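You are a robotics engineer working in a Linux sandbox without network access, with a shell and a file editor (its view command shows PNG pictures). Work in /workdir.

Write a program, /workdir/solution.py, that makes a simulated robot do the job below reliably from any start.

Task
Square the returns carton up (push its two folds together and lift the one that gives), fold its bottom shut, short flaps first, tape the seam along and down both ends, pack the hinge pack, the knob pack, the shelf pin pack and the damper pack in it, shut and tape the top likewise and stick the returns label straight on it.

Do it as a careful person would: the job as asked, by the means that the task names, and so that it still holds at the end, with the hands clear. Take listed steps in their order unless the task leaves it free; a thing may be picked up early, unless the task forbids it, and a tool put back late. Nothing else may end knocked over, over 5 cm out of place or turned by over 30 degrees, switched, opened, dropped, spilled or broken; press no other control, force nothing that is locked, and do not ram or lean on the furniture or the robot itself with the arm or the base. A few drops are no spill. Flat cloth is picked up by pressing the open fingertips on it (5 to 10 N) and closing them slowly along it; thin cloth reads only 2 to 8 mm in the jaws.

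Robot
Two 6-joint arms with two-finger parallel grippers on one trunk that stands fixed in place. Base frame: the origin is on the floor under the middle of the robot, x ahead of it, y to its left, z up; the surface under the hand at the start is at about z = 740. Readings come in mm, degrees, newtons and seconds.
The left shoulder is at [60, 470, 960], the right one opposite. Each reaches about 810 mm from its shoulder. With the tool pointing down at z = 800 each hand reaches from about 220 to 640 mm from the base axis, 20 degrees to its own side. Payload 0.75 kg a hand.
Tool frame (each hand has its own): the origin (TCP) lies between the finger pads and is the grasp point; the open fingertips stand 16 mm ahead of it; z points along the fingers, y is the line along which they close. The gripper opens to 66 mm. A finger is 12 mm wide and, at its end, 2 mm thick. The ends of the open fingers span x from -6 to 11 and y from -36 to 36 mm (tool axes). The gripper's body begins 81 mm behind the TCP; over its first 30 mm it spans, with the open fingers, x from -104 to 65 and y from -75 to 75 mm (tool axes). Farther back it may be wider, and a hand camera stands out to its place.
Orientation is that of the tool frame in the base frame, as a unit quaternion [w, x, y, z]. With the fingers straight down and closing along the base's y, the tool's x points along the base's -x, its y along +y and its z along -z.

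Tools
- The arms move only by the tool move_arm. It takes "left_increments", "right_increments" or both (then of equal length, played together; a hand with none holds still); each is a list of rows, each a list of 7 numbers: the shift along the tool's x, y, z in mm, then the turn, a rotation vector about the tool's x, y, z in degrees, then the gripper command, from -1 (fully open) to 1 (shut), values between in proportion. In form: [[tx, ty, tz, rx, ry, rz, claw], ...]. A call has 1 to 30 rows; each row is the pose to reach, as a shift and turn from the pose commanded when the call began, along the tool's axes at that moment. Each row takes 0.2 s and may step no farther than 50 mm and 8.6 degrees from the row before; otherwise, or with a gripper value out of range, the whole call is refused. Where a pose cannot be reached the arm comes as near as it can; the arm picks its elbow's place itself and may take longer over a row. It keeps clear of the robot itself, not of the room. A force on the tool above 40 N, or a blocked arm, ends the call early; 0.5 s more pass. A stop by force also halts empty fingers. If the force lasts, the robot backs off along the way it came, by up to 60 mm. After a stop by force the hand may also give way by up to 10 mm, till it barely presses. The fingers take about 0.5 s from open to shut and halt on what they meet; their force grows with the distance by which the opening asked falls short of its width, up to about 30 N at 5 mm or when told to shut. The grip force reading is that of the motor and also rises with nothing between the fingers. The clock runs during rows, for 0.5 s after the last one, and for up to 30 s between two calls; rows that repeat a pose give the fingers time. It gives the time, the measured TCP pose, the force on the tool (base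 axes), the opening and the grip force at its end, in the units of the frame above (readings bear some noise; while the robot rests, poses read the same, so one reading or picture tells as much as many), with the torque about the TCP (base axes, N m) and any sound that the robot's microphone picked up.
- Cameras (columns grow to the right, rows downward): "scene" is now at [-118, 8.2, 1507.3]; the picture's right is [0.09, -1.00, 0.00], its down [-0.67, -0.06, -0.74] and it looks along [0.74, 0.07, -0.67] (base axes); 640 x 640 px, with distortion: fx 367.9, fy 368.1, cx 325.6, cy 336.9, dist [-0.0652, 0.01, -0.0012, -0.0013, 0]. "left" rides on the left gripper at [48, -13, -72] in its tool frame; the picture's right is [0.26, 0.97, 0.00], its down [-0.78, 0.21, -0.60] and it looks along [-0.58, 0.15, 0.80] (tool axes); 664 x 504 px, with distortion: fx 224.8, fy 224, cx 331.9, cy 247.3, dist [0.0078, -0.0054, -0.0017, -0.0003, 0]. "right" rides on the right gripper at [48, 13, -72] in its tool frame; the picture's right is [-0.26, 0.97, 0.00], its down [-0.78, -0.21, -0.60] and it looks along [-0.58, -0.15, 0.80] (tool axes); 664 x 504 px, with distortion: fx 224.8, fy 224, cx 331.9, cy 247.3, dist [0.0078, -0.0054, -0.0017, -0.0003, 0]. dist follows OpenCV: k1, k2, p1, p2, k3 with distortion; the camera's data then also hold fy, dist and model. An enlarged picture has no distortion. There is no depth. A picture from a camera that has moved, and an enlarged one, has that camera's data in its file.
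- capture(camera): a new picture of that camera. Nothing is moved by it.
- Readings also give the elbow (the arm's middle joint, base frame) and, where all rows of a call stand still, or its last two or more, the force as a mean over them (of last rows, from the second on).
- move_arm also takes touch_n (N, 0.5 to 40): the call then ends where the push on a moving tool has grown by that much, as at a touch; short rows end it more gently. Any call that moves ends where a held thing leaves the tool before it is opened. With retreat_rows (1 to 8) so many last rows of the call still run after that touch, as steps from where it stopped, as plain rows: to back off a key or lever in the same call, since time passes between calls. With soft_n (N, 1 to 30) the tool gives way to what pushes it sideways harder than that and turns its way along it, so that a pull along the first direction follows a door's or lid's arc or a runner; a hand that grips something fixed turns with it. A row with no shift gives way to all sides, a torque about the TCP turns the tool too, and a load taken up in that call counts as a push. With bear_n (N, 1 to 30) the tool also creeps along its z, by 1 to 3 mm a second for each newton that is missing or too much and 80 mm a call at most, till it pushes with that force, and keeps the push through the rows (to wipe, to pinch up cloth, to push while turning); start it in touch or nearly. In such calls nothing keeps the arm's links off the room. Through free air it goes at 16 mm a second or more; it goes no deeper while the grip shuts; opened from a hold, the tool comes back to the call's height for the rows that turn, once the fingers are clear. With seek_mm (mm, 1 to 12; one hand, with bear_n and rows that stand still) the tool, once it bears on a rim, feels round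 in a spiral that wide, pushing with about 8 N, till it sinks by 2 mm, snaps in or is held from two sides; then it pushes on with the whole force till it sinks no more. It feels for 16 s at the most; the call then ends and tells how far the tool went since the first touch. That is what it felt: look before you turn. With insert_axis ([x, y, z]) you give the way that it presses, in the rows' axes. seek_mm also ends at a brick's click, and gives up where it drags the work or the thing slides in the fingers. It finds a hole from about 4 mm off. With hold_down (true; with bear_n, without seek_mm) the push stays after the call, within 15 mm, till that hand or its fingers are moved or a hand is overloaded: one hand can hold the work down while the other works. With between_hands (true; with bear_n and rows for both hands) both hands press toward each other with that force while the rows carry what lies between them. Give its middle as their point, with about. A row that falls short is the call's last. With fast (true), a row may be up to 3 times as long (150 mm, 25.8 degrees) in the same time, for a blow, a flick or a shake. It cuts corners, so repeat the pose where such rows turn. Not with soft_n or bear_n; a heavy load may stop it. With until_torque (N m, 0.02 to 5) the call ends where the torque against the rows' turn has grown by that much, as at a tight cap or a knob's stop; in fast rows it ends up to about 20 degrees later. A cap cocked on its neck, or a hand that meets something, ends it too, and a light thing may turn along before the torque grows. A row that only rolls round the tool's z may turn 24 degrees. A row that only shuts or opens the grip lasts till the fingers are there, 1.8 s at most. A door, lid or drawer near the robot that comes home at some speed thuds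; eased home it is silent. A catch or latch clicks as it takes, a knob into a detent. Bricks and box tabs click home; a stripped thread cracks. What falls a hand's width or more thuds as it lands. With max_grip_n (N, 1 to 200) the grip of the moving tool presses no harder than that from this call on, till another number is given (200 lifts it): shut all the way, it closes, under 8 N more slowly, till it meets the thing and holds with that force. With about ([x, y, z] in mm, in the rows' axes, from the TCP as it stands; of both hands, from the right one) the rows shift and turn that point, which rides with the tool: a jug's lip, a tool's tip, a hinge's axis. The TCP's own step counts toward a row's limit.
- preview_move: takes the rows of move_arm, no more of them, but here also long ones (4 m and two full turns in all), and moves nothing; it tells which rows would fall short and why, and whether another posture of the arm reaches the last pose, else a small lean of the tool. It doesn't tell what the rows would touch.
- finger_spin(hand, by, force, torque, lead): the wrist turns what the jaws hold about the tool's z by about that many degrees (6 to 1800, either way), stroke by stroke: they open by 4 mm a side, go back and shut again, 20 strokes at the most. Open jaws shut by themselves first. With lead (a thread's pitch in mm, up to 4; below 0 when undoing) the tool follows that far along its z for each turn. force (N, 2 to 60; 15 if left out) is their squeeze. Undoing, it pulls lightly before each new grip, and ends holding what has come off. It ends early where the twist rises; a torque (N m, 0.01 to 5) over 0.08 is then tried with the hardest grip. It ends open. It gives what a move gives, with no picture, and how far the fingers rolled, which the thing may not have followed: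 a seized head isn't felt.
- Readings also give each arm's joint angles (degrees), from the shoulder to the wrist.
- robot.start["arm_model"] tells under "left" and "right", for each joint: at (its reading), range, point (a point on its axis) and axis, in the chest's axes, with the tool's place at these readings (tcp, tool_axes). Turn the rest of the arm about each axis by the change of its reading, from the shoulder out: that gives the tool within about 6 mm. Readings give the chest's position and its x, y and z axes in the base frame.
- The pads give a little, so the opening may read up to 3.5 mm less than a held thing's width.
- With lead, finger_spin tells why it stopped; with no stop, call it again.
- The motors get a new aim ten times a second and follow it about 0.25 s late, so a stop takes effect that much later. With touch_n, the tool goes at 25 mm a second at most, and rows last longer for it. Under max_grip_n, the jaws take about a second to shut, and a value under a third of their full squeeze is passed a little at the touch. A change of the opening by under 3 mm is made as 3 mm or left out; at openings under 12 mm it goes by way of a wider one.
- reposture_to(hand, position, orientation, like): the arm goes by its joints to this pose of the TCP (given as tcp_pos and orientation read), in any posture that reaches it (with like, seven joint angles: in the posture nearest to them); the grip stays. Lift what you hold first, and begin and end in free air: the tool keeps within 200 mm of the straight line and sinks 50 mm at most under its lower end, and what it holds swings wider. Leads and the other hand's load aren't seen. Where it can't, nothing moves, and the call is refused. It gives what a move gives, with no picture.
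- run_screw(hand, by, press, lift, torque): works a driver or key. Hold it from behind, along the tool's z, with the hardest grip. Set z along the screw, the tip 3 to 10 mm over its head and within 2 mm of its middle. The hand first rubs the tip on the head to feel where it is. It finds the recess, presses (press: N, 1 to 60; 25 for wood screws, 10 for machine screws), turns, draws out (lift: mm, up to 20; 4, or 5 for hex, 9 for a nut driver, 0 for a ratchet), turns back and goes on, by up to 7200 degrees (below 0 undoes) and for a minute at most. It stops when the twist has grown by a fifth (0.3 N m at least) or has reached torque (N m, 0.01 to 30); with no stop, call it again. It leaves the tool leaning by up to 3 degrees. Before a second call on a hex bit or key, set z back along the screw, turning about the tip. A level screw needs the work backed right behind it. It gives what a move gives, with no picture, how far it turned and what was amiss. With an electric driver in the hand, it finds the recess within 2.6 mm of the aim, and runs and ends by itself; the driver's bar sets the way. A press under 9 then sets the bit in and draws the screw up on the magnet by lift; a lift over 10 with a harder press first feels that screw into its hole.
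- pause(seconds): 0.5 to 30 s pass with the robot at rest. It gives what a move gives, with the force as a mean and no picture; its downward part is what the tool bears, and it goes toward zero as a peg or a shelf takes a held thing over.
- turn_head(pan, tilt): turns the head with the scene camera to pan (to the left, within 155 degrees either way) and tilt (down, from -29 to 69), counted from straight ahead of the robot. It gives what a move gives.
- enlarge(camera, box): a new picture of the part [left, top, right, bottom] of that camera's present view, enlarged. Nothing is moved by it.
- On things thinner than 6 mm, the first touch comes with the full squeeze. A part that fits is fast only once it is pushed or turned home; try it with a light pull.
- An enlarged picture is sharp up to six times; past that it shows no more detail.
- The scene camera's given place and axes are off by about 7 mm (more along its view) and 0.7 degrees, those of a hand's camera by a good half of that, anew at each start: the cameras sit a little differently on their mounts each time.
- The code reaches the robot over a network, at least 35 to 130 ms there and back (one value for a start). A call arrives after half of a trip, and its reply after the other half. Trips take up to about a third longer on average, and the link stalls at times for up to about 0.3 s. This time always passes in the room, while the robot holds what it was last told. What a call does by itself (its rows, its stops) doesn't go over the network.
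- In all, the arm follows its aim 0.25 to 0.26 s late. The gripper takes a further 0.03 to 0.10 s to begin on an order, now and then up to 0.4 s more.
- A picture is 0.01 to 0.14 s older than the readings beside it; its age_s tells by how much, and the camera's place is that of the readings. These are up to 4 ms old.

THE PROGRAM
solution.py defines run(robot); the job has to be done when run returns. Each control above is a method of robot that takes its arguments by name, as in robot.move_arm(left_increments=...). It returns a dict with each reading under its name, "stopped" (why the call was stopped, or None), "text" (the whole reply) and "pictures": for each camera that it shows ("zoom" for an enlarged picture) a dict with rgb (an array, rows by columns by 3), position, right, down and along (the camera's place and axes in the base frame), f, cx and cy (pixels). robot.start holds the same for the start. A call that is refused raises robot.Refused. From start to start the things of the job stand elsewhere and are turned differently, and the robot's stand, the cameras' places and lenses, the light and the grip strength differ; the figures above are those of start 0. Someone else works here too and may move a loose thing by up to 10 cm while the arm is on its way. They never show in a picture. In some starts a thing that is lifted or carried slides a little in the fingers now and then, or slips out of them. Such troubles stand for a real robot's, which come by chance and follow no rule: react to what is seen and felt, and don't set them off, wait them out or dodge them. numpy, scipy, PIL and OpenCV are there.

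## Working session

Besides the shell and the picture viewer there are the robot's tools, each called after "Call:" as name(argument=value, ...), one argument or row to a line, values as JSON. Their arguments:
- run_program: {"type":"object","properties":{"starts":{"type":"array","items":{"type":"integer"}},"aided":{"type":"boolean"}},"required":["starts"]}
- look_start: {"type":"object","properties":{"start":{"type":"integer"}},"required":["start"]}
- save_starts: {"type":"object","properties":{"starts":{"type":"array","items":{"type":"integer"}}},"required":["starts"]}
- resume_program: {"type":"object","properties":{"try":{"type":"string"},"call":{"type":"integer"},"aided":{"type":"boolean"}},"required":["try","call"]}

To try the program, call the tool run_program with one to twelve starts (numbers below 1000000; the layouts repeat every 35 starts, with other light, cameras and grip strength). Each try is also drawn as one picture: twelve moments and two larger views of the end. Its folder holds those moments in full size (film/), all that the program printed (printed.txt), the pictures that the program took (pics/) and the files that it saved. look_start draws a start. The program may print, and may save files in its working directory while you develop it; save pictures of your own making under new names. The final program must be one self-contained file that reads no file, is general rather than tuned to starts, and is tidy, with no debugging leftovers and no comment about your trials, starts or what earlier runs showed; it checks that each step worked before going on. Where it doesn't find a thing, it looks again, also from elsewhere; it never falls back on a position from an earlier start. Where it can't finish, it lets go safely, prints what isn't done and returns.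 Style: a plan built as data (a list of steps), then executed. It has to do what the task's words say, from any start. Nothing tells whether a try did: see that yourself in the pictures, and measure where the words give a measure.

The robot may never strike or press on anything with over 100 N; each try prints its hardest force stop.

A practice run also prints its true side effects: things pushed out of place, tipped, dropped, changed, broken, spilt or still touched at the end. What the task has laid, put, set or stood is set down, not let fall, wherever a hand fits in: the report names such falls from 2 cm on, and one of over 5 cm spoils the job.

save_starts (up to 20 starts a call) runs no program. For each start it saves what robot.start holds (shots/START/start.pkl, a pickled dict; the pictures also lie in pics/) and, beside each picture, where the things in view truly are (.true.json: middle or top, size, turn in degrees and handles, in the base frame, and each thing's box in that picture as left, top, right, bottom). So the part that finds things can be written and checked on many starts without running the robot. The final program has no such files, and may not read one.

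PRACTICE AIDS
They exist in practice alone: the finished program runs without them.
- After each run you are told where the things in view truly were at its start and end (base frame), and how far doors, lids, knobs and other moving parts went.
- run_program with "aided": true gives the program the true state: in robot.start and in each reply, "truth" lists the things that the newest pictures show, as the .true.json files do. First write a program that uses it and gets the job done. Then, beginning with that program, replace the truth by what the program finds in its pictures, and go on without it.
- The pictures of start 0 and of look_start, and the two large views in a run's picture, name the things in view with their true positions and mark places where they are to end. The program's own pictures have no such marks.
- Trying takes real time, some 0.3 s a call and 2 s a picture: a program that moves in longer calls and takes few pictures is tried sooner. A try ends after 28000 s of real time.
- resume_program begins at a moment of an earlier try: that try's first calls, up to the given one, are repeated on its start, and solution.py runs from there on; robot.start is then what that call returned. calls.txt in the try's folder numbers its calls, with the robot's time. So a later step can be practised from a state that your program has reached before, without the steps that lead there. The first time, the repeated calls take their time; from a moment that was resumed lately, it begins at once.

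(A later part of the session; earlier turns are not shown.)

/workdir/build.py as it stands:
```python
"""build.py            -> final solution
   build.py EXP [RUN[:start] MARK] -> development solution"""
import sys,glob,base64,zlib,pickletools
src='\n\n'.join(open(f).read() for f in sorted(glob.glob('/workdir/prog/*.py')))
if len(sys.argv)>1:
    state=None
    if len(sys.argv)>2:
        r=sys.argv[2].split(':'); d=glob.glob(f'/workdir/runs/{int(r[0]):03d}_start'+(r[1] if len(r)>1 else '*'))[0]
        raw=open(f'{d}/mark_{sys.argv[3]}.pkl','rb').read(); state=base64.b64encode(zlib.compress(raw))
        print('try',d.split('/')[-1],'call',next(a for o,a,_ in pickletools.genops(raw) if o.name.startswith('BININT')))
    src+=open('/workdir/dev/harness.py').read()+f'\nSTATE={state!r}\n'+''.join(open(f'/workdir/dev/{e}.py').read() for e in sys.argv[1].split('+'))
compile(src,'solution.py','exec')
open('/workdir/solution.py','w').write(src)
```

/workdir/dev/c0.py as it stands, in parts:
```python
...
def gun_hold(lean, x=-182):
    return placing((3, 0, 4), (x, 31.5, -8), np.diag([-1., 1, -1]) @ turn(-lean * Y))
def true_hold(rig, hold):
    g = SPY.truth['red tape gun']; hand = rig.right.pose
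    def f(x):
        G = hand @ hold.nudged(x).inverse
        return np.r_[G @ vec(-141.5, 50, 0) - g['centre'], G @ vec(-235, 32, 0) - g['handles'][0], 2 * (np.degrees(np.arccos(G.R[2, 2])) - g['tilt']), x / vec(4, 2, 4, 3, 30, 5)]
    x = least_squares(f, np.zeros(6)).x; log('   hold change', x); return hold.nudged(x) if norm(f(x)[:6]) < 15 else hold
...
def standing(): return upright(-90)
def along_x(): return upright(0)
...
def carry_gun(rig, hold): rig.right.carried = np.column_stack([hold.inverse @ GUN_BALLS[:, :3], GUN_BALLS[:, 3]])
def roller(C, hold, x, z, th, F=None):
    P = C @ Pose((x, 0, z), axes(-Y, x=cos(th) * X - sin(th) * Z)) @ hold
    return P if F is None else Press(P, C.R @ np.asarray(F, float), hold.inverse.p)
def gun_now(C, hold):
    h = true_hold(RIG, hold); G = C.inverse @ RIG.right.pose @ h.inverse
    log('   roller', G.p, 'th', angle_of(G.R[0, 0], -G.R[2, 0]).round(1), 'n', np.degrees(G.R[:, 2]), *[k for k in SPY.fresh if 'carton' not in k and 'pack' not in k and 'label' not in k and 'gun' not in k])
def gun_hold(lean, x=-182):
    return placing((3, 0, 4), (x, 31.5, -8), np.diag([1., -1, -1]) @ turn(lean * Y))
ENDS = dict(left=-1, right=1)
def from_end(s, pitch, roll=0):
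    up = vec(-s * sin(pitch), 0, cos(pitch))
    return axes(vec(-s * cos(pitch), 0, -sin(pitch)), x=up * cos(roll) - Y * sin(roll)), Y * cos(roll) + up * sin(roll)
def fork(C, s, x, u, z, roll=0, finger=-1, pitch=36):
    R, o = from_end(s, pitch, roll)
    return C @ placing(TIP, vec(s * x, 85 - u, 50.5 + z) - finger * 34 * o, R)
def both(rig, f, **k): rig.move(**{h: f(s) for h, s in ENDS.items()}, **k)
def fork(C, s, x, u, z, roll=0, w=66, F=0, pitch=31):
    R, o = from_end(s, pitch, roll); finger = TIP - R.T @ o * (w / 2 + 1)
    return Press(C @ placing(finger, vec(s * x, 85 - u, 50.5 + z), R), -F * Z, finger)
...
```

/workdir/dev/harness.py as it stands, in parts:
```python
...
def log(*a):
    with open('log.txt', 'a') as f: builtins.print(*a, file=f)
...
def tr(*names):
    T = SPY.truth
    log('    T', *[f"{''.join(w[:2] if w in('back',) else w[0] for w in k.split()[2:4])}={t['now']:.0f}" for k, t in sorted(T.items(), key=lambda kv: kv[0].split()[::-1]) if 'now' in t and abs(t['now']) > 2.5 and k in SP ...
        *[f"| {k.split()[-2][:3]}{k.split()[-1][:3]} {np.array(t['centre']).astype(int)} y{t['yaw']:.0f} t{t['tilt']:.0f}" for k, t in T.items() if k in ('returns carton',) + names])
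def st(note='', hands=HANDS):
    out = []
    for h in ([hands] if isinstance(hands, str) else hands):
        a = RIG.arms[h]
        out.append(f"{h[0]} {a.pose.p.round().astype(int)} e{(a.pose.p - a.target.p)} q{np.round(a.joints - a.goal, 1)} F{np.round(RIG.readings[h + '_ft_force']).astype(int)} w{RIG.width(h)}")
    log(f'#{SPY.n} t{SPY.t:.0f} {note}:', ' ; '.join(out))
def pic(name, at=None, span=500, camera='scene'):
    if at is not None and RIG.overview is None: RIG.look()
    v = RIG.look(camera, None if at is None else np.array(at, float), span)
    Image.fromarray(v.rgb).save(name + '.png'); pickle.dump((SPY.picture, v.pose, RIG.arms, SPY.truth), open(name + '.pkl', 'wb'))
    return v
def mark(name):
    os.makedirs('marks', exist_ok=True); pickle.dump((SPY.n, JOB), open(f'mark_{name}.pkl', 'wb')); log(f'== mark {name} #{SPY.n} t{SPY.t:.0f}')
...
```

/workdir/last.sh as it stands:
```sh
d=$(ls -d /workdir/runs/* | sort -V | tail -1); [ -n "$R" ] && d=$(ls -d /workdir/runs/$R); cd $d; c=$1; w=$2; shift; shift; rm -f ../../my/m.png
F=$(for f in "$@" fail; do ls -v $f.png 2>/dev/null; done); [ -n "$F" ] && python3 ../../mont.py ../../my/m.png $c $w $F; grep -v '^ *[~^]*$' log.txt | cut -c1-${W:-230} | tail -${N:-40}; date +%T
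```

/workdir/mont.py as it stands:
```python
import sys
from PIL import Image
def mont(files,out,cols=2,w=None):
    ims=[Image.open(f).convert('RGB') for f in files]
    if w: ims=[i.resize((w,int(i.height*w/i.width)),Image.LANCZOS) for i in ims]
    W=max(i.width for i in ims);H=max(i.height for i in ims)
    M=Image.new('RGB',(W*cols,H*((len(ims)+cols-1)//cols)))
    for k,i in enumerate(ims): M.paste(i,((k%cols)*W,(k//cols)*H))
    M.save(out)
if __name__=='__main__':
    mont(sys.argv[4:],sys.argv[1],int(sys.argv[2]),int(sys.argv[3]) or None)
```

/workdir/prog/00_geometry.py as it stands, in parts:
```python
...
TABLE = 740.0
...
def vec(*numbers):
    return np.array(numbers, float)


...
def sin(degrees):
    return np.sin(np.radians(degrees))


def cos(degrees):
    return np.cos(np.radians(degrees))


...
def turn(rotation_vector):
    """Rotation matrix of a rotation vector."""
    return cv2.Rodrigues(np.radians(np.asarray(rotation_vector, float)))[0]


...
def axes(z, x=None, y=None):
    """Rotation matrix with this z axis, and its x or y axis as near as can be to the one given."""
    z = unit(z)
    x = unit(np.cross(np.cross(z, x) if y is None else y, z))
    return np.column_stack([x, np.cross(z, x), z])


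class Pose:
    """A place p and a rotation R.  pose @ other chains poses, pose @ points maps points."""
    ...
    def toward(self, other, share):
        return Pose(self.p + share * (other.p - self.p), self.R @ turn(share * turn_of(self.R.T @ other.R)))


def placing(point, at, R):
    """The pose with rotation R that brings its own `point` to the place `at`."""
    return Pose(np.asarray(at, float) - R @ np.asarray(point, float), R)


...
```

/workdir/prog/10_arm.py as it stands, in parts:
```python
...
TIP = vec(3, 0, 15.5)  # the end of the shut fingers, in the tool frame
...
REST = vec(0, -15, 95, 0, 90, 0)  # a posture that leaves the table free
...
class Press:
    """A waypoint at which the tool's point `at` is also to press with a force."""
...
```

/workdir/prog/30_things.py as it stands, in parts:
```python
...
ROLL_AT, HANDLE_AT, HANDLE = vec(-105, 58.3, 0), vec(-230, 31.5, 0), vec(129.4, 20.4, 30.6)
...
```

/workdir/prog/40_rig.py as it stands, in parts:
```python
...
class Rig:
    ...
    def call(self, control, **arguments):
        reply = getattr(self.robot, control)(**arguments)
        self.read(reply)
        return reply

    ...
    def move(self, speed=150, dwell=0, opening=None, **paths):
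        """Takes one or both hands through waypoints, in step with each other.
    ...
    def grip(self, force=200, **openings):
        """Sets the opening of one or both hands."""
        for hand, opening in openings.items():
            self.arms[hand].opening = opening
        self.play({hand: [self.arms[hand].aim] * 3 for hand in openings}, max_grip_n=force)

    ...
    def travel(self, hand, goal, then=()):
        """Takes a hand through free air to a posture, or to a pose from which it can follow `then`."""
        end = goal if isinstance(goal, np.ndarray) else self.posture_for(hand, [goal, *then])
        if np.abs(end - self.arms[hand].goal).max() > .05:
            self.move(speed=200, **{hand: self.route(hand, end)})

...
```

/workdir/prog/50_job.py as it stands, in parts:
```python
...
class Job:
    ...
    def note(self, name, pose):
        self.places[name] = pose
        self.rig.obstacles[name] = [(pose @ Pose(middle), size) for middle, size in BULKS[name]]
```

View /workdir/start0/pics/000_scene.png

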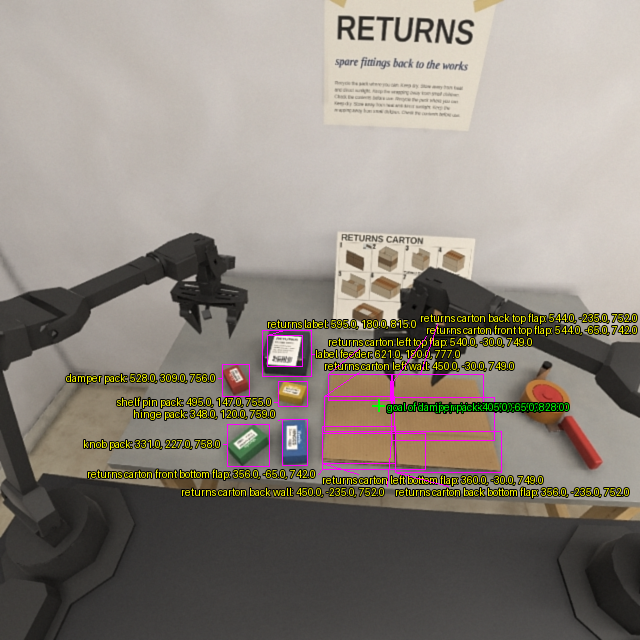

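View /workdir/my/m.png

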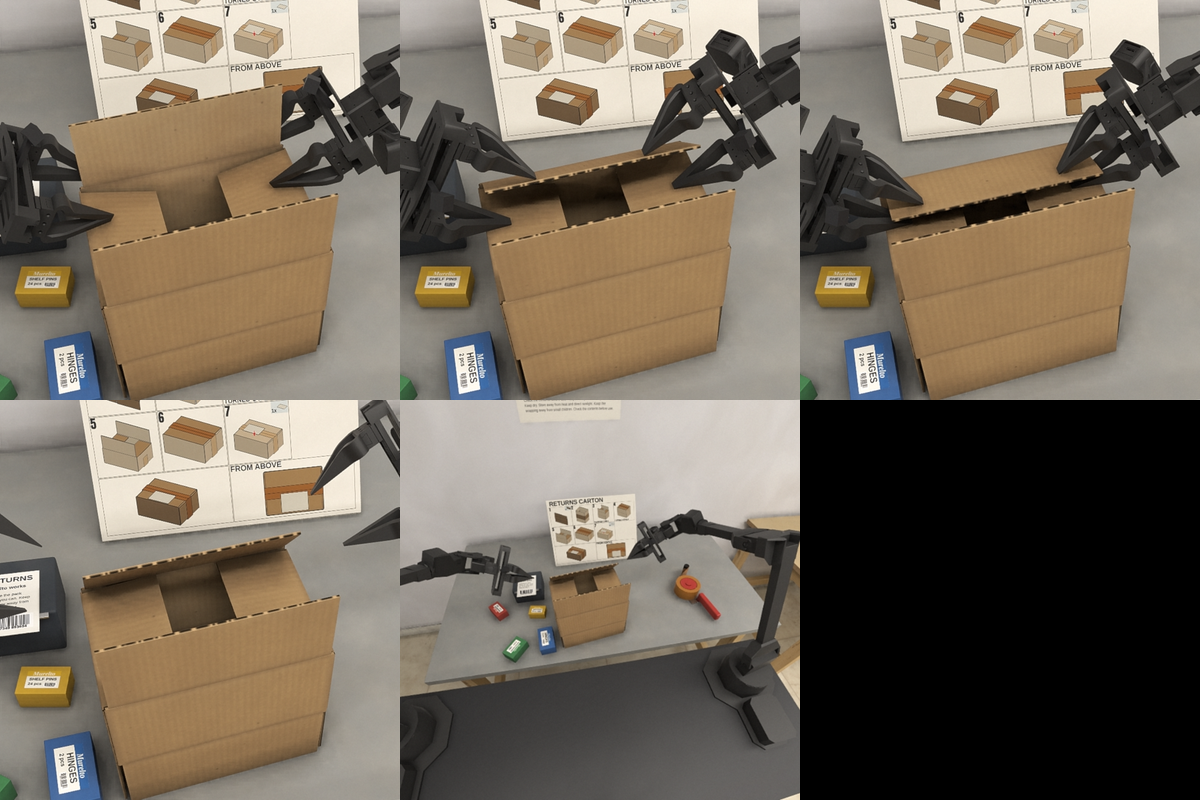

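```bash
cd /workdir && cat >> dev/c0.py <<'E'
def on_long(C, s, a, gap=0, F=0, r=62):
    R = turn(-45 * (s > 0) * np.interp(a, (20, 90), (1, .3)) * Z) @ from_end(s, 42, 180)[0]; d = -s * Y
    return Press(C @ placing(TIP, s * 6 * X + d * (85 - r * sin(a) + (6 + gap) * cos(a)) + Z * (50.5 + r * cos(a) + (6 + gap) * sin(a)), R), -F * C.R @ (d * cos(a) + Z * sin(a)))
E
cat > dev/k2.py <<'E'
def experiment(job, rig):
    pic('s'); C = standing(); log(C.p, C.yaw); tr()
    if abs(C.p[2] - 876) > 9: C = Pose((414, -53, 876), turn(-82 * Z))
    def show(k, p=True):
        st(k); tr()
        if p: pic(k, C.p + 60 * Z, 420)
    a0 = dict(left=40, right=0)
    both(rig, lambda s: [fork(C, s, 175, 52, 60, 90), C @ placing(TIP, (s * 170, 0, 150), from_end(s, 42, 170)[0])]); rig.grip(left=0, right=0)
    rig.move(**{h: [on_long(C + 50 * Z + s * 150 * C.R[:, 0], s, a0[h], 15), on_long(C + 50 * Z, s, a0[h], 15), on_long(C, s, a0[h], 15)] for h, s in ENDS.items()}); show('b5')
    rig.move(speed=50, **{h: on_long(C, s, a0[h], F=1.5) for h, s in ENDS.items()}); tr()
    for k, A in enumerate(([(55, 10), (65, 27)], [(72, 42), (78, 56)], [(84, 70), (88, 82), (90, 90)])):
        rig.move(speed=60, **{h: [on_long(C, s, a[s > 0], F=3.5) for a in A] for h, s in ENDS.items()}); show(f'c{k}')
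    rig.call('pause', seconds=4)
    both(rig, lambda s: [on_long(C, s, a) for a in (75, 60, 45)] + [on_long(C + 40 * Z, s, 40)], speed=80); show('c3'); mark('creased')
    if abs(standing().p[2] - 876) < 9: C = standing()
    def end(C, s, gap=0, F=0, z=15): return Press(C @ placing(TIP, (s * (127 + gap), 0, z), from_end(s, 48, 180)[0]), -s * F * C.R[:, 0])
    both(rig, lambda s: [end(C, s, 15, z=150), end(C, s, 15)]); rig.grip(left=66, right=66)
    D = Pose((405, -165, C.p[2]), turn(-40 * Z))
    both(rig, lambda s: [end(C, s, 0, 3)], speed=50); show('c4')
    both(rig, lambda s: [end(C.toward(D, k / 6), s, 0, 3) for k in range(1, 7)], speed=100); show('c5')
    both(rig, lambda s: [end(D, s, 15)], speed=50); show('c6'); mark('turned')
E
python3 build.py c0+k2 46 far && python3 dry.py
```

```text
try 046_start0 call 66
```

Call:
resume_program(
  try="046_start0",
  call=66,
  aided=true,
)

```text
start 0: the program ran to its end; ended at 176 s after 23 calls; force stops 0; side effects: none; picture: runs/047_start0/film.png
truly, at the start (base frame, mm): returns carton middle [450.0, -65.0, 742.0], turned -90.0 degrees; hinge pack middle [348.0, 120.0, 759.0], turned -171.0 degrees; returns carton inside top [405.0, -65.0, 828.0], turned -90.0 degrees; knob pack middle [331.0, 227.0, 758.0], turned 142.0 degrees; shelf pin pack middle [495.0, 147.0, 755.0], turned -100.0 degrees; damper pack middle [528.0, 309.0, 756.0], turned 36.0 degrees; returns label middle [595.0, 180.0, 815.0], turned -90.0 degrees; returns carton front bottom flap middle [356.0, -65.0, 742.0], turned to 0.0 degrees (shut 90.0, open 0.0); returns carton left bottom flap middle [360.0, -30.0, 749.0], turned to 0.0 degrees (shut 90.0, open 0.0); returns carton back bottom flap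 middle [356.0, -235.0, 752.0], turned to 0.0 degrees (shut 90.0, open 0.0); label feeder middle [621.0, 180.0, 777.0], turned -90.0 degrees; returns carton left wall middle [450.0, -30.0, 749.0], turned to 2.0 degrees (shut 90.0, open 0.0); returns carton back wall middle [450.0, -235.0, 752.0], turned to 178.0 degrees (shut 90.0, open 0.0); returns carton left top flap middle [540.0, -30.0, 749.0], turned to 0.0 degrees (shut 90.0, open 0.0); returns carton front top flap middle [544.0, -65.0, 742.0], turned to 0.0 degrees (shut 90.0, open 0.0); returns carton back top flap middle [544.0, -235.0, 752.0], turned to 0.0 degrees (shut 90.0, open 0.0)
truly, at the end (base frame, mm): returns carton middle [403.0, -166.0, 876.0], turned -43.0 degrees; hinge pack middle [349.0, 114.0, 759.0], turned -175.0 degrees; returns carton inside top [462.0, -103.0, 921.0], turned -43.0 degrees; knob pack middle [331.0, 227.0, 758.0], turned 142.0 degrees; shelf pin pack middle [495.0, 150.0, 755.0], turned -100.0 degrees; damper pack middle [528.0, 309.0, 756.0], turned 36.0 degrees; returns label middle [595.0, 180.0, 815.0], turned -90.0 degrees; returns carton right wall middle [552.0, -187.0, 876.0], turned to 89.1 degrees (shut 90.0, open 0.0); returns carton left wall middle [374.0, -21.0, 876.0], turned to 89.1 degrees (shut 90.0, open 0.0); returns carton right bottom flap middle [521.0, -157.0, 926.0], turned to 86.8 degrees (shut 90.0, open 0.0); returns carton left bottom flap middle [405.0, -50.0, 927.0], turned to 84.4 degrees (shut 90.0, open 0.0); returns carton right top flap middle [552.0, -187.0, 787.0], turned to 0.2 degrees (shut 90.0, open 0.0); returns carton left top flap middle [374.0, -21.0, 787.0], turned to 0.0 degrees (shut 90.0, open 0.0); returns carton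 front bottom flap middle [406.0, -163.0, 970.0], turned to 5.6 degrees (shut 90.0, open 0.0); returns carton front top flap middle [403.0, -166.0, 783.0], turned to 0.3 degrees (shut 90.0, open 0.0); returns carton back bottom flap middle [507.0, -58.0, 963.0], turned to 33.1 degrees (shut 90.0, open 0.0)
truly, parts that move: returns carton front bottom flap turns from 90 (shut) to 0 (open) degrees: 0 at the start, -1.5 to 18.5 on the way, 5.6 at the end; returns carton left bottom flap turns from 90 (shut) to 0 (open) degrees: 0 at the start, 0 to 103 on the way, 84.4 at the end; returns carton back bottom flap turns from 90 (shut) to 0 (open) degrees: 0 at the start, -1.5 to 75.3 on the way, 33.1 at the end; returns carton left wall turns from 90 (shut) to 0 (open) degrees: 2 at the start, 2 to 89.1 on the way, 89.1 at the end; returns carton back wall turns from 90 (shut) to 0 (open) degrees: 178 at the start, 90.9 to 178 on the way, 90.9 at the end; returns carton left top flap turns from 90 (shut) to 0 (open) degrees: 0 at the start, -0.2 to 0 on the way, 0 at the end; returns carton front top flap turns from 90 (shut) to 0 (open) degrees: 0 at the start, -4.8 to 1.8 on the way, 0.3 at the end; returns carton back top flap turns from 90 (shut) to 0 (open) degrees: 0 at the start, -0.2 to 7 on the way, -0.1 at the end
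```

```bash
cd /workdir && N=30 ./last.sh 4 380 b5 'c?'
```

```text
[414.8 -57.  876.3] -83.03555460953407
    T bab=40 lb=84 rb=89 lw=88 | retcar [328 -65 876] y-82 t90
#70 t147 b5: l [471 -36 999] e[-2.7 -1.5 -1.3] q[ 0.2 -0.   0.4  0.4 -0.1 -0.4] F[ 0 -1  2] w0.0 ; r [ 302  -82 1002] e[-2.2  1.3  0.1] q[ 0.6  0.1 -0.3 -1.   0.7  1.2] F[0 0 3] w0.0
    T bab=40 lb=84 rb=89 lw=88 | retcar [328 -65 876] y-82 t90
    T bab=40 lb=84 rb=89 lw=88 | retcar [327 -64 876] y-83 t90
#73 t151 c0: l [466 -24 987] e[21.6 13.5 15.9] q[-2.2 -1.  -0.6 -0.  -0.4 -0.6] F[10 -4  7] w0.0 ; r [335 -71 998] e[-13.3   7.2   0.3] q[ 1.8 -0.3  0.3 -0.5  0.1  0.8] F[-12  -6   3] w0.0
    T bab=44 fb=11 lb=85 rb=88 bat=3 lw=88 | retcar [334 -55 876] y-82 t90
#75 t153 c1: l [443 -36 975] e[ 5.1  2.2 16.4] q[-0.6 -1.2 -0.4  0.6  0.2  2.6] F[ 8 -3 12] w0.0 ; r [373 -77 975] e[-2.  -0.5 -3.6] q[ 0.1  0.2  0.2 -0.6  0.2  0.1] F[-8 -4  2] w0.0
    T bab=40 lb=84 rb=89 ft=-5 lw=88 | retcar [381 -62 876] y-74 t90
#77 t155 c2: l [468 -21 969] e[32.1 18.1 23.9] q[-3.3 -1.3 -1.2  0.7 -0.2  5.4] F[13 -1 21] w0.0 ; r [393 -72 970] e[ 1.4  3.  24.4] q[ 0.2 -2.4 -0.5  0.3 -0.3 -3. ] F[-13 -11  23] w0.0
    T bab=34 fb=18 lb=84 rb=87 lw=89 | retcar [387 -59 876] y-68 t90
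#80 t163 c3: l [ 461  -36 1028] e[-1.3 -0.  -3.2] q[ 0.1 -0.1  0.7 -0.  -0.4 -0.2] F[-1  1 -3] w0.0 ; r [ 361  -78 1030] e[-0.4 -0.3 -1.1] q[ 0.1  0.   0.1 -0.3 -0.   0.5] F[ 0  2 -4] w0.0
    T bab=33 fb=6 lb=84 rb=87 lw=89 | retcar [387 -60 876] y-73 t90
== mark creased #81 t163
#84 t170 c4: l [432  96 902] e[ 0.4  1.7 -2.7] q[-0.   0.1  0.3 -0.2 -0.4 -0.1] F[-6  9  1] w65.6 ; r [ 507 -165  904] e[-2.1  0.2 -1.1] q[0.1 0.  0.3 0.1 0.2 0.1] F[-6 -7  0] w66.0
    T bab=33 fb=6 lb=84 rb=87 lw=89 | retcar [387 -60 876] y-72 t90
#86 t174 c5: l [302 -78 903] e[ 0.7  0.6 -2. ] q[-0.   0.1  0.2 -0.4 -0.2  0.8] F[-5  9  0] w66.0 ; r [ 508 -254  905] e[-0.5 -1.9 -0. ] q[-0.2 -0.3  0.6 -0.1 -0.2  0.2] F[-8 -4  0] w66.0
    T bab=33 fb=6 lb=84 rb=87 lw=89 | retcar [ 403 -166  876] y-43 t90
#88 t176 c6: l [290 -69 904] e[-0.2 -0.4 -0.9] q[ 0.1  0.2 -0.2 -0.3  0.3  0.2] F[ 2 -8 -2] w65.6 ; r [ 520 -262  904] e[-0.  -0.3 -0.3] q[ 0.   0.3 -0.4 -0.1  0.4  0.2] F[-12  -2   0] w66.0
    T bab=33 fb=6 lb=84 rb=87 lw=89 | retcar [ 403 -166  876] y-43 t90
== mark turned #89 t176
04:55:31
```

View /workdir/my/m.png

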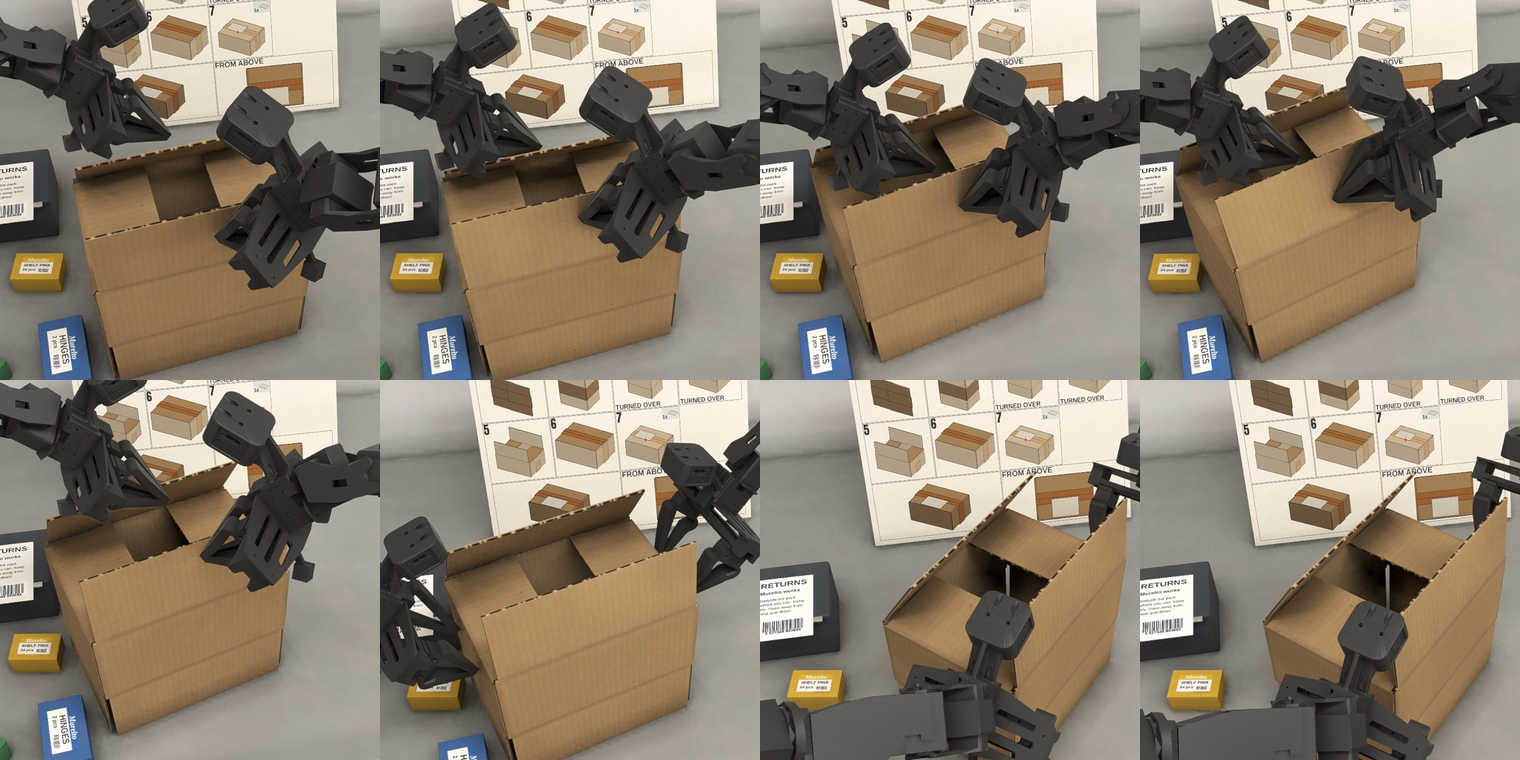

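```bash
cd /workdir && cat >> dev/c0.py <<'E'
def fork(C, s, x, u, z, roll=0, w=66, F=0, pitch=31, side=1):
    R, o = from_end(s, pitch, roll * side); finger = TIP - side * R.T @ o * (w / 2 + 1)
    return Press(C @ placing(finger, vec(s * x, side * (85 - u), 50.5 + z), R), -F * Z, finger)
def do_fork(rig, C, side, show):
    f = lambda s, *a, **k: fork(C, s, *a, side=side, **k)
    rig.grip(force=10, left=66, right=66)
    both(rig, lambda s: [f(s, 175, 52, 45), f(s, 135, 52, 45), f(s, 102, 52, 30)], speed=100)
    both(rig, lambda s: [f(s, 95, 52, 12, F=3), f(s, 92, 52, 0, F=12)], speed=50); show('b1')
    both(rig, lambda s: [f(s, 92, 52, -r / 40, r, F=12) for r in range(15, 91, 15)], speed=80); show('b2')
    both(rig, lambda s: f(s, 92, 52, -2.3, 90, 30, F=12), speed=12, opening=30); rig.call('pause', seconds=8); show('b3')
    both(rig, lambda s: f(s, 92, 52, -2.3, 90, 66, F=12), speed=15, opening=66); tr()
    both(rig, lambda s: [f(s, 92, 52, -2, 75, F=12), f(s, 92, 52, -1.5, 60, F=12), f(s, 92, 52, 0, 60), f(s, 135, 52, 12, 60), f(s, 175, 52, 35, 60)], speed=80); show('b4')
def at_corner(C, s, gap=0, F=0, z=15, pitch=25):
    d = s * vec(cos(40), -sin(40), 0)
    return Press(C @ placing(TIP, s * vec(123.6 - 33 * sin(40), -88.6 + 33 * cos(40), 0) + z * Z + (gap + 2) * d, axes(-d * cos(pitch) - Z * sin(pitch), x=-Z)), -F * C.R @ d)
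E
cat > dev/k2.py <<'E'
def experiment(job, rig):
    pic('s'); C = standing(); log(C.p, C.yaw); tr()
    if abs(C.p[2] - 876) > 9: C = Pose((414, -53, 876), turn(-82 * Z))
    def show(k, p=True):
        st(k); tr()
        if p: pic(k, C.p + 60 * Z, 420)
    do_fork(rig, C, -1, show); mark('near')
    if abs(standing().p[2] - 876) < 9: C = standing()
    both(rig, lambda s: [fork(C, s, 175, 85, 60, 0), fork(C, s, 175, 52, 60, 90), C @ placing(TIP, (s * 170, 0, 150), from_end(s, 42, 170)[0])]); rig.grip(left=0, right=0)
    both(rig, lambda s: [on_long(C + 50 * Z + s * 150 * C.R[:, 0], s, 42, 15), on_long(C + 50 * Z, s, 42, 15), on_long(C, s, 42, 15)]); show('b5')
    both(rig, lambda s: on_long(C, s, 42, F=1.5), speed=50); tr()
    for k, A in enumerate(([50, 58], [66, 74, 82, 90])):
        both(rig, lambda s: [on_long(C, s, a, F=3.5) for a in A], speed=60); show(f'c{k}')
    rig.call('pause', seconds=6)
    both(rig, lambda s: [on_long(C, s, a) for a in (75, 60, 45)] + [on_long(C + 40 * Z, s, 40)], speed=80); show('c3'); mark('creased')
    if abs(standing().p[2] - 876) < 9: C = standing()
    both(rig, lambda s: [at_corner(C, s, 50, z=150), at_corner(C, s, 50)]); rig.grip(left=66, right=66)
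    D = Pose((405, -165, C.p[2]), turn(-40 * Z))
    both(rig, lambda s: [at_corner(C, s, 0, 3)], speed=50); show('c4')
    both(rig, lambda s: [at_corner(C.toward(D, k / 6), s, 0, 3) for k in range(1, 7)], speed=100); show('c5')
    both(rig, lambda s: [at_corner(D, s, 40)], speed=50); show('c6'); mark('turned'); log(along_x().p, along_x().yaw)
E
python3 build.py c0+k2 46 far && python3 dry.py
```

```text
try 046_start0 call 66
```

Call:
resume_program(
  try="046_start0",
  call=66,
  aided=true,
)

```text
start 0: the program ran to its end; ended at 211 s after 34 calls; force stops 0; side effects: none; picture: runs/048_start0/film.png
truly, at the start (base frame, mm): returns carton middle [450.0, -65.0, 742.0], turned -90.0 degrees; hinge pack middle [348.0, 120.0, 759.0], turned -171.0 degrees; returns carton inside top [405.0, -65.0, 828.0], turned -90.0 degrees; knob pack middle [331.0, 227.0, 758.0], turned 142.0 degrees; shelf pin pack middle [495.0, 147.0, 755.0], turned -100.0 degrees; damper pack middle [528.0, 309.0, 756.0], turned 36.0 degrees; returns label middle [595.0, 180.0, 815.0], turned -90.0 degrees; returns carton front bottom flap middle [356.0, -65.0, 742.0], turned to 0.0 degrees (shut 90.0, open 0.0); returns carton left bottom flap middle [360.0, -30.0, 749.0], turned to 0.0 degrees (shut 90.0, open 0.0); returns carton back bottom flap middle [356.0, -235.0, 752.0], turned to 0.0 degrees (shut 90.0, open 0.0); label feeder middle [621.0, 180.0, 777.0], turned -90.0 degrees; returns carton left wall middle [450.0, -30.0, 749.0], turned to 2.0 degrees (shut 90.0, open 0.0); returns carton back wall middle [450.0, -235.0, 752.0], turned to 178.0 degrees (shut 90.0, open 0.0); returns carton left top flap middle [540.0, -30.0, 749.0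], turned to 0.0 degrees (shut 90.0, open 0.0); returns carton front top flap middle [544.0, -65.0, 742.0], turned to 0.0 degrees (shut 90.0, open 0.0); returns carton back top flap middle [544.0, -235.0, 752.0], turned to 0.0 degrees (shut 90.0, open 0.0)
truly, at the end (base frame, mm): returns carton middle [345.0, -232.0, 876.0], turned -37.0 degrees; hinge pack middle [349.0, 114.0, 759.0], turned -175.0 degrees; returns carton inside top [397.0, -163.0, 921.0], turned -37.0 degrees; knob pack middle [331.0, 227.0, 758.0], turned 142.0 degrees; shelf pin pack middle [495.0, 147.0, 755.0], turned -100.0 degrees; damper pack middle [528.0, 309.0, 756.0], turned 36.0 degrees; returns label middle [595.0, 180.0, 815.0], turned -90.0 degrees; returns carton right wall middle [497.0, -239.0, 876.0], turned to 87.7 degrees (shut 90.0, open 0.0); returns carton left wall middle [303.0, -91.0, 876.0], turned to 87.7 degrees (shut 90.0, open 0.0); returns carton right bottom flap middle [464.0, -211.0, 924.0], turned to 88.9 degrees (shut 90.0, open 0.0); returns carton left bottom flap middle [337.0, -118.0, 924.0], turned to 88.9 degrees (shut 90.0, open 0.0); returns carton back wall middle [455.0, -98.0, 876.0], turned to 92.3 degrees (shut 90.0, open 0.0); returns carton right top flap middle [497.0, -239.0, 787.0], turned to 0.2 degrees (shut 90.0, open 0.0); returns carton left top flap middle [303.0, -91.0, 787.0], turned to -0.2 degrees (shut 90.0, open 0.0); returns carton back bottom flap middle [435.0, -125.0, 954.0], turned to 52.1 degrees (shut 90.0, open 0.0); returns carton front bottom flap middle [365.0, -205.0, 954.0], turned to 52.2 degrees (shut 90.0, open 0.0)
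truly, parts that move: returns carton front bottom flap turns from 90 (shut) to 0 (open) degrees: 0 at the start, -1.4 to 90 on the way, 52.2 at the end; returns carton left bottom flap turns from 90 (shut) to 0 (open) degrees: 0 at the start, 0 to 103.4 on the way, 88.9 at the end; returns carton back bottom flap turns from 90 (shut) to 0 (open) degrees: 0 at the start, 0 to 90 on the way, 52.1 at the end; returns carton left wall turns from 90 (shut) to 0 (open) degrees: 2 at the start, 2 to 87.8 on the way, 87.7 at the end; returns carton back wall turns from 90 (shut) to 0 (open) degrees: 178 at the start, 92.2 to 178 on the way, 92.3 at the end; returns carton left top flap turns from 90 (shut) to 0 (open) degrees: 0 at the start, -0.2 to 0 on the way, -0.2 at the end; returns carton front top flap turns from 90 (shut) to 0 (open) degrees: 0 at the start, 0 to 1.3 on the way, 1.1 at the end; returns carton back top flap turns from 90 (shut) to 0 (open) degrees: 0 at the start, 0 to 1.4 on the way, 1.2 at the end
```

```bash
cd /workdir && W=200 N=36 ./last.sh 4 340 'b?' 'c?'
```

```text
[414.8 -57.  876.3] -83.03555460953407
    T bab=40 lb=84 rb=89 lw=88 | retcar [328 -65 876] y-82 t90
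#70 t144 b1: l [335  41 929] e[-0.   0.2 -3.6] q[ 0.2  0.3  0.1  0.4 -0.5 -1.4] F[-2  4 14] w65.6 ; r [ 361 -172  929] e[-0.7 -1.2 -3.3] q[-0.   0.   0.6  0.3 -0.6 -1.4] F[ 2 -1 14] w66.0
    T bab=40 lb=103 rb=104 lw=88 | retcar [330 -65 876] y-82 t90
#72 t149 b2: l [370  28 958] e[ 1.2  2.4 -4. ] q[-0.2  0.2  0.4  0.  -0.3 -1.2] F[-2  3 14] w64.9 ; r [ 390 -151  957] e[ 0.2 -2.3 -4.2] q[-0.2  0.2  0.4 -0.2 -0.3 -1.1] F[-2 -2 11] w64.9
    T bab=40 fb=55 lb=99 rb=99 lw=88 | retcar [316 -67 875] y-82 t90
#75 t161 b3: l [368  35 942] e[ 0.8 -0.1 -4.2] q[ 0.1  0.5  0.   0.4 -0.4 -1.1] F[ 3 -2 14] w28.6 ; r [ 389 -157  942] e[-1.5  0.4 -4. ] q[ 0.1  0.4  0.4  0.3 -0.2 -0.8] F[ 1  2 11] w29.2
    T bab=40 fb=76 lb=98 rb=98 lw=88 | retcar [314 -67 875] y-82 t90
    T bab=40 fb=55 lb=98 rb=98 lw=88 | retcar [311 -67 875] y-82 t89
#78 t167 b4: l [341 109 992] e[-0.3  0.1 -1.3] q[ 0.   0.1  0.3  0.7 -0.1 -1.1] F[ 4 -4 -2] w66.0 ; r [ 383 -235  993] e[-0.3  0.6 -0.8] q[ 0.1  0.1  0.2  0.2 -0.1  0.1] F[ 0  0 -4] w65.6
    T bab=40 fb=44 lb=89 rb=89 lw=88 | retcar [317 -59 876] y-83 t90
== mark near #79 t167
#83 t182 b5: l [457 -32 998] e[-3.8 -2.  -1.2] q[ 0.4  0.1 -0.  -0.1  0.3 -0.1] F[ 2 -1  2] w0.0 ; r [340 -72 999] e[-0.9  1.  -0.3] q[ 0.2  0.1 -0.  -0.3 -0.1  0.4] F[0 0 3] w0.0
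    T bab=40 fb=44 lb=89 rb=89 lw=88 | retcar [317 -59 876] y-83 t90
    T bab=44 fb=46 lb=89 rb=89 lw=88 | retcar [314 -59 876] y-83 t90
#86 t185 c0: l [437 -33 975] e[-1.  -0.4 -2.6] q[ 0.1  0.2  0.1  0.1 -0.  -0.5] F[ 7 -4  1] w0.0 ; r [364 -71 973] e[-1.5 -0.8 -4.3] q[ 0.   0.3  0.2 -0.1  0.2  0.3] F[-7 -4  2] w0.0
    T bab=60 fb=64 lb=89 rb=89 lw=88 | retcar [314 -59 876] y-83 t90
#88 t187 c1: l [424 -35 946] e[-1.6 -0.7  0.3] q[ 0.1  0.  -0.1 -0.2  0.3  0.4] F[2 0 8] w0.0 ; r [380 -70 946] e[-0.1 -0.2  0.5] q[-0.1 -0.1  0.2  0.5 -0.  -0.5] F[-4 -2  5] w0.0
    T bab=90 fb=90 lb=90 rb=90 lw=88 | retcar [314 -59 876] y-83 t90
#91 t197 c3: l [ 451  -32 1030] e[-1.3 -0.3 -0.8] q[ 0.1 -0.1  0.3  0.2 -0.1 -0.1] F[ 1  0 -3] w0.0 ; r [ 351  -72 1029] e[ 0.5 -0.9 -2.1] q[-0.2  0.1  0.1  0.7  0.1 -1. ] F[ 1  1 -3] w0.0
    T bab=52 fb=52 lb=89 rb=89 lw=88 | retcar [314 -59 876] y-83 t90
== mark creased #92 t197
#95 t205 c4: l [459  65 900] e[-2.9 -2.5 -0.1] q[ 0.4  0.1 -0.1  0.1  0.2 -0.2] F[12 -3 -3] w66.0 ; r [ 339 -175  899] e[ 0.2 -2.6 -2. ] q[-0.2  0.2  0.4  0.4  0.3 -0.6] F[-5 -6  2] w66.0
    T bab=52 fb=52 lb=89 rb=89 lw=88 | retcar [314 -63 876] y-83 t90
#97 t208 c5: l [358 -38 900] e[-6.3 -2.2 -0.1] q[ 0.5 -0.1  0.2 -0.2  0.4 -0.3] F[ 4 -2 -4] w66.0 ; r [ 443 -291  900] e[-2.7  2.8 -0.6] q[ 0.4 -0.2  0.4 -0.  -0.2 -0. ] F[-4 -1  1] w66.0
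    T bab=52 fb=52 lb=89 rb=89 lw=88 | retcar [ 346 -232  876] y-37 t90
#99 t210 c6: l [358   3 900] e[ 0.  -0.1 -0.3] q[-0.1  0.1 -0.1 -0.3  0.2  0.2] F[ 4 -4 -3] w66.0 ; r [ 451 -333  899] e[-1.6  0.2 -1. ] q[ 0.1  0.1  0.1 -0.2  0.1 -0.1] F[-4  0  2] w66.0
    T bab=52 fb=52 lb=89 rb=89 lw=88 | retcar [ 345 -232  876] y-37 t90
== mark turned #100 t210
[ 400.  -165.   876.3] -37.8550418796973
04:59:36
```

View /workdir/my/m.png

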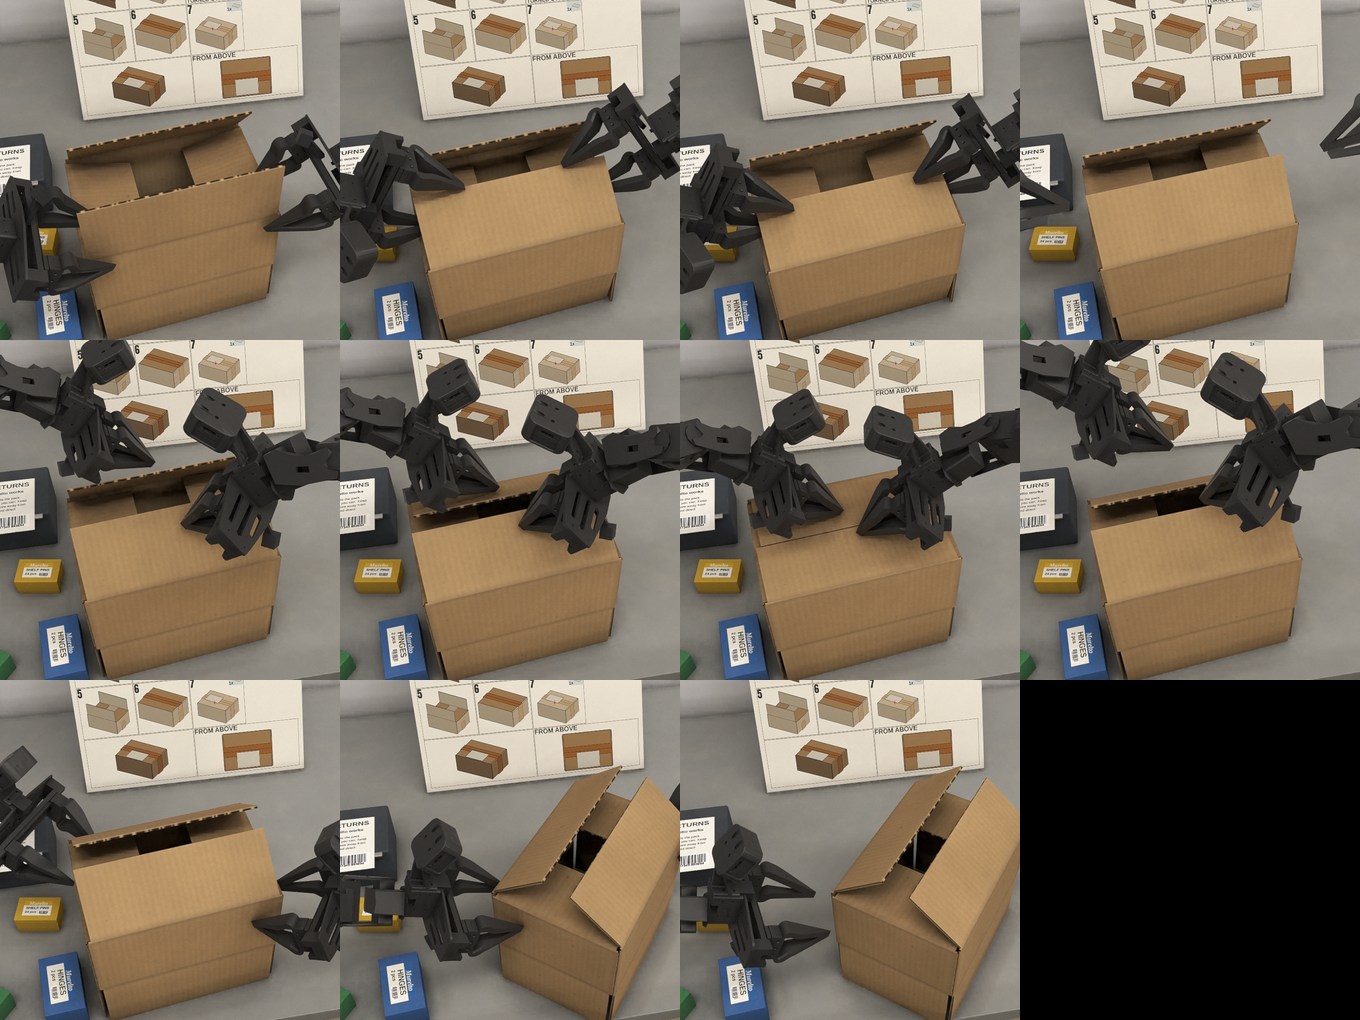

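```bash
cd /workdir && cat >> dev/c0.py <<'E'
def carton_box(rig, C, up=110):
    low = C.p[2] - TABLE; rig.obstacles['carton'] = [(C @ Pose((0, 0, (up - low) / 2)), (250, 180, up + low))]
def shove(rig, C, D):
    carton_box(rig, C); rig.grip(left=66, right=66)
    for h, s in ENDS.items(): rig.travel(h, at_corner(C, s, 50).pose, [at_corner(C.toward(D, k / 6), s) for k in range(7)])
    both(rig, lambda s: [at_corner(C, s, 0, 3)], speed=60)
    both(rig, lambda s: [at_corner(C.toward(D, k / 6), s, 0, 3) for k in range(1, 7)], speed=100)
    both(rig, lambda s: [at_corner(D, s, 50)], speed=80); carton_box(rig, D)
def do_tape(job, rig, C, tag):
    carton_box(rig, C); rig.grip(left=66, right=44)
    held = C @ placing(TIP, (-70, 0, 54.1), axes(X * sin(32) - Z * cos(32), x=-X))
    rig.travel('right', REST); pic(tag + 'g'); g = SPY.truth['red tape gun']; gun = Pose(g['centre'], turn(g['yaw'] * Z)) @ Pose((141.5, -50, 0)); home = job.places['tape gun']; job.note('tape gun', gun)
    hold = gun_hold(28); p = gun @ hold
    rig.travel('right', p + 80 * Z, [p]); rig.move(speed=80, dwell=1, right=p)
    del rig.obstacles['tape gun']; rig.grip(right=0); rig.right.load = (4, hold.inverse @ vec(-120, 50, 0))
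    rig.move(speed=80, dwell=3, right=p + 120 * Z)
    rig.grip(force=15, right=0); rig.call('pause', seconds=1); rig.grip(right=0); pic(tag + '0', gun @ HANDLE_AT + 120 * Z, 400); hold = true_hold(rig, gun_hold(48)); carry_gun(rig, hold)
    rig.travel('left', held + 75 * Z, [held]); rig.move(speed=60, left=Press(held, -16 * Z)); st('hold'); tr()
    R = lambda *a: roller(C, hold, *a)
    rig.travel('right', R(180, 30, 90), [R(0, 66, 75), R(-136, 0, 38)]); pic(tag + '1'); hold = true_hold(rig, hold); carry_gun(rig, hold); job.hold = hold; mark(tag + 'gun')
    rig.move(right=R(165, -2, 92)); rig.move(speed=50, right=R(135.6, -2, 92, -5 * X))
    rig.move(speed=40, right=[R(135.6, 50, 92, -5 * X), R(120, 66, 88, -2 * Z)])
    rig.move(speed=40, right=[R(100, 66.1, 86, -7 * Z), R(30, 66.1, 86, -7 * Z)]); tr(); gun_now(C, hold)
    side = C @ placing(TIP, (10, 66, 54.1), axes(-vec(-.5, .87, 1.05), x=Z))
    rig.move(speed=60, left=[rig.left.target, rig.left.target + 50 * Z - 20 * C.R[:, 0]]); tr()
    rig.grip(left=0); rig.travel('left', side + 50 * Z, [side]); rig.move(speed=60, left=Press(side, -16 * Z)); st('side', 'left'); tr()
    rig.move(speed=50, right=[R(-60, 66.1, 62, -6 * Z), R(-112, 66.1, 42, -5 * Z)])
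    rig.move(speed=30, right=[R(-140, 66.1, 38, -5 * Z), R(-138, 40, 36), R(-135.6, 34, 35, 5 * X)])
    rig.move(speed=40, right=R(-135.6, -8, 35, 6 * X)); tr(); gun_now(C, hold); pic(tag + '2', C.p, 450); mark(tag + 'down')
    rig.move(speed=40, right=[R(-123.6 - max(12, 29 * sin(th - 24.4)), -8, th, 6 * X) for th in (45, 53, 62)]); log('tilted')
    rig.move(speed=40, right=R(-180, -8, 62)); log('off'); rig.move(speed=40, right=R(-180, 60, 62)); log('up'); rig.move(right=R(-160, 120, 62)); pic(tag + '3', C.p, 450)
    rig.move(left=[rig.left.target, rig.left.target + 60 * Z + 40 * C.R[:, 1]]); carton_box(rig, C, 56)
    p = home @ gun_hold(35); rig.travel('right', p + 110 * Z, [p])
    rig.move(speed=50, right=[p + 45 * Z, p]); st('down', 'right'); pic(tag + '4', home @ HANDLE_AT, 400); rig.right.load = None; rig.right.carried = np.zeros((0, 4)); rig.move(right=p); rig.grip(right=44); rig.move(right=p + 90 * Z); job.note('tape gun', home); tr('red tape gun')
    mark(tag + 'taped')
def clamp(C, s, gap=0, F=0, z=0, y=0):
    pitch = 14 * C.R[2, 2]
    return Press(C @ placing(TIP, (s * (123.6 + gap), y, z), from_end(s, pitch)[0]), -s * F * C.R[:, 0])
E
cat > dev/t6.py <<'E'
def experiment(job, rig):
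    pic('s'); C = along_x()
    if abs(C.p[2] - 876) > 9: C = Pose((400, -165, 876), turn(-38 * Z))
    do_tape(job, rig, C, 'b')
    pic('s2'); C2 = along_x(); C = C2 if abs(C2.p[2] - 876) < 9 else C
    D = Pose((400, -70, C.p[2]), turn(-90 * Z)); shove(rig, C, D); pic('b5', D.p, 450); tr()
    C2 = standing(); C = C2 if abs(C2.p[2] - 876) < 9 else D
    def at(a): return Pose(vec(*C.p[:2], TABLE + 88.6 * sin(a) + max(137 * cos(a), -54.1 * cos(a)) + 15), C.R @ turn(a * X))
    A = range(0, 181, 10)
    for h, s in ENDS.items(): rig.travel(h, clamp(C, s, 70).pose, [clamp(at(a), s) for a in A]); pic('c' + h, camera=h)
    mark('flip')
    both(rig, lambda s: [clamp(C, s), clamp(C, s, 0, 9)], speed=60, dwell=2); st('clamp'); tr()
    both(rig, lambda s: [clamp(at(a), s, 0, 9) for a in A[:10]], speed=100); st('half'); tr(); pic('b6', D.p, 500)
    both(rig, lambda s: [clamp(at(a), s, 0, 9) for a in A[10:]], speed=100); U = at(180) - 15 * Z; both(rig, lambda s: clamp(U, s, 0, 9), speed=40); st('down'); tr(); pic('b7', D.p, 500)
    both(rig, lambda s: [clamp(U, s), clamp(U, s, 50)], speed=60); tr(); pic('b8', U.p, 500); log(SPY.fresh); mark('up')
E
python3 build.py c0+t6 48 turned && python3 dry.py
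```

```text
try 048_start0 call 100
    !! #117 right near table: -14g.grip(left=0); rig.travel('left', side + 50 * Z, [side]); rig.move(speed=60, left=Press(side, -16 * Z)); st('side', 'left'); tr()
                      ~~~~~~~~~~^^^^^^^^^^^^^^^^^^^^^^^^^^^^^^^
  File "/workdir/solution.py", line 738, in travel
    end = goal if isinstance(goal, np.ndarray) else self.posture_for(hand, [goal, *then])
                                                    ~~~~~~~~~~~~~~~~^^^^^^^^^^^^^^^^^^^^^
  File "/workdir/solution.py", line 734, in posture_for
    raise Unreachable(f"the {hand} hand cannot work at {poses[-1].p.round()}")
sol.Unreachable: the left hand cannot work at [ 450. -106.  940.]

    T bab=52 fb=52 lb=89 rb=89 lw=88 | retcar [ 345 -232  876] y-37 t90
```

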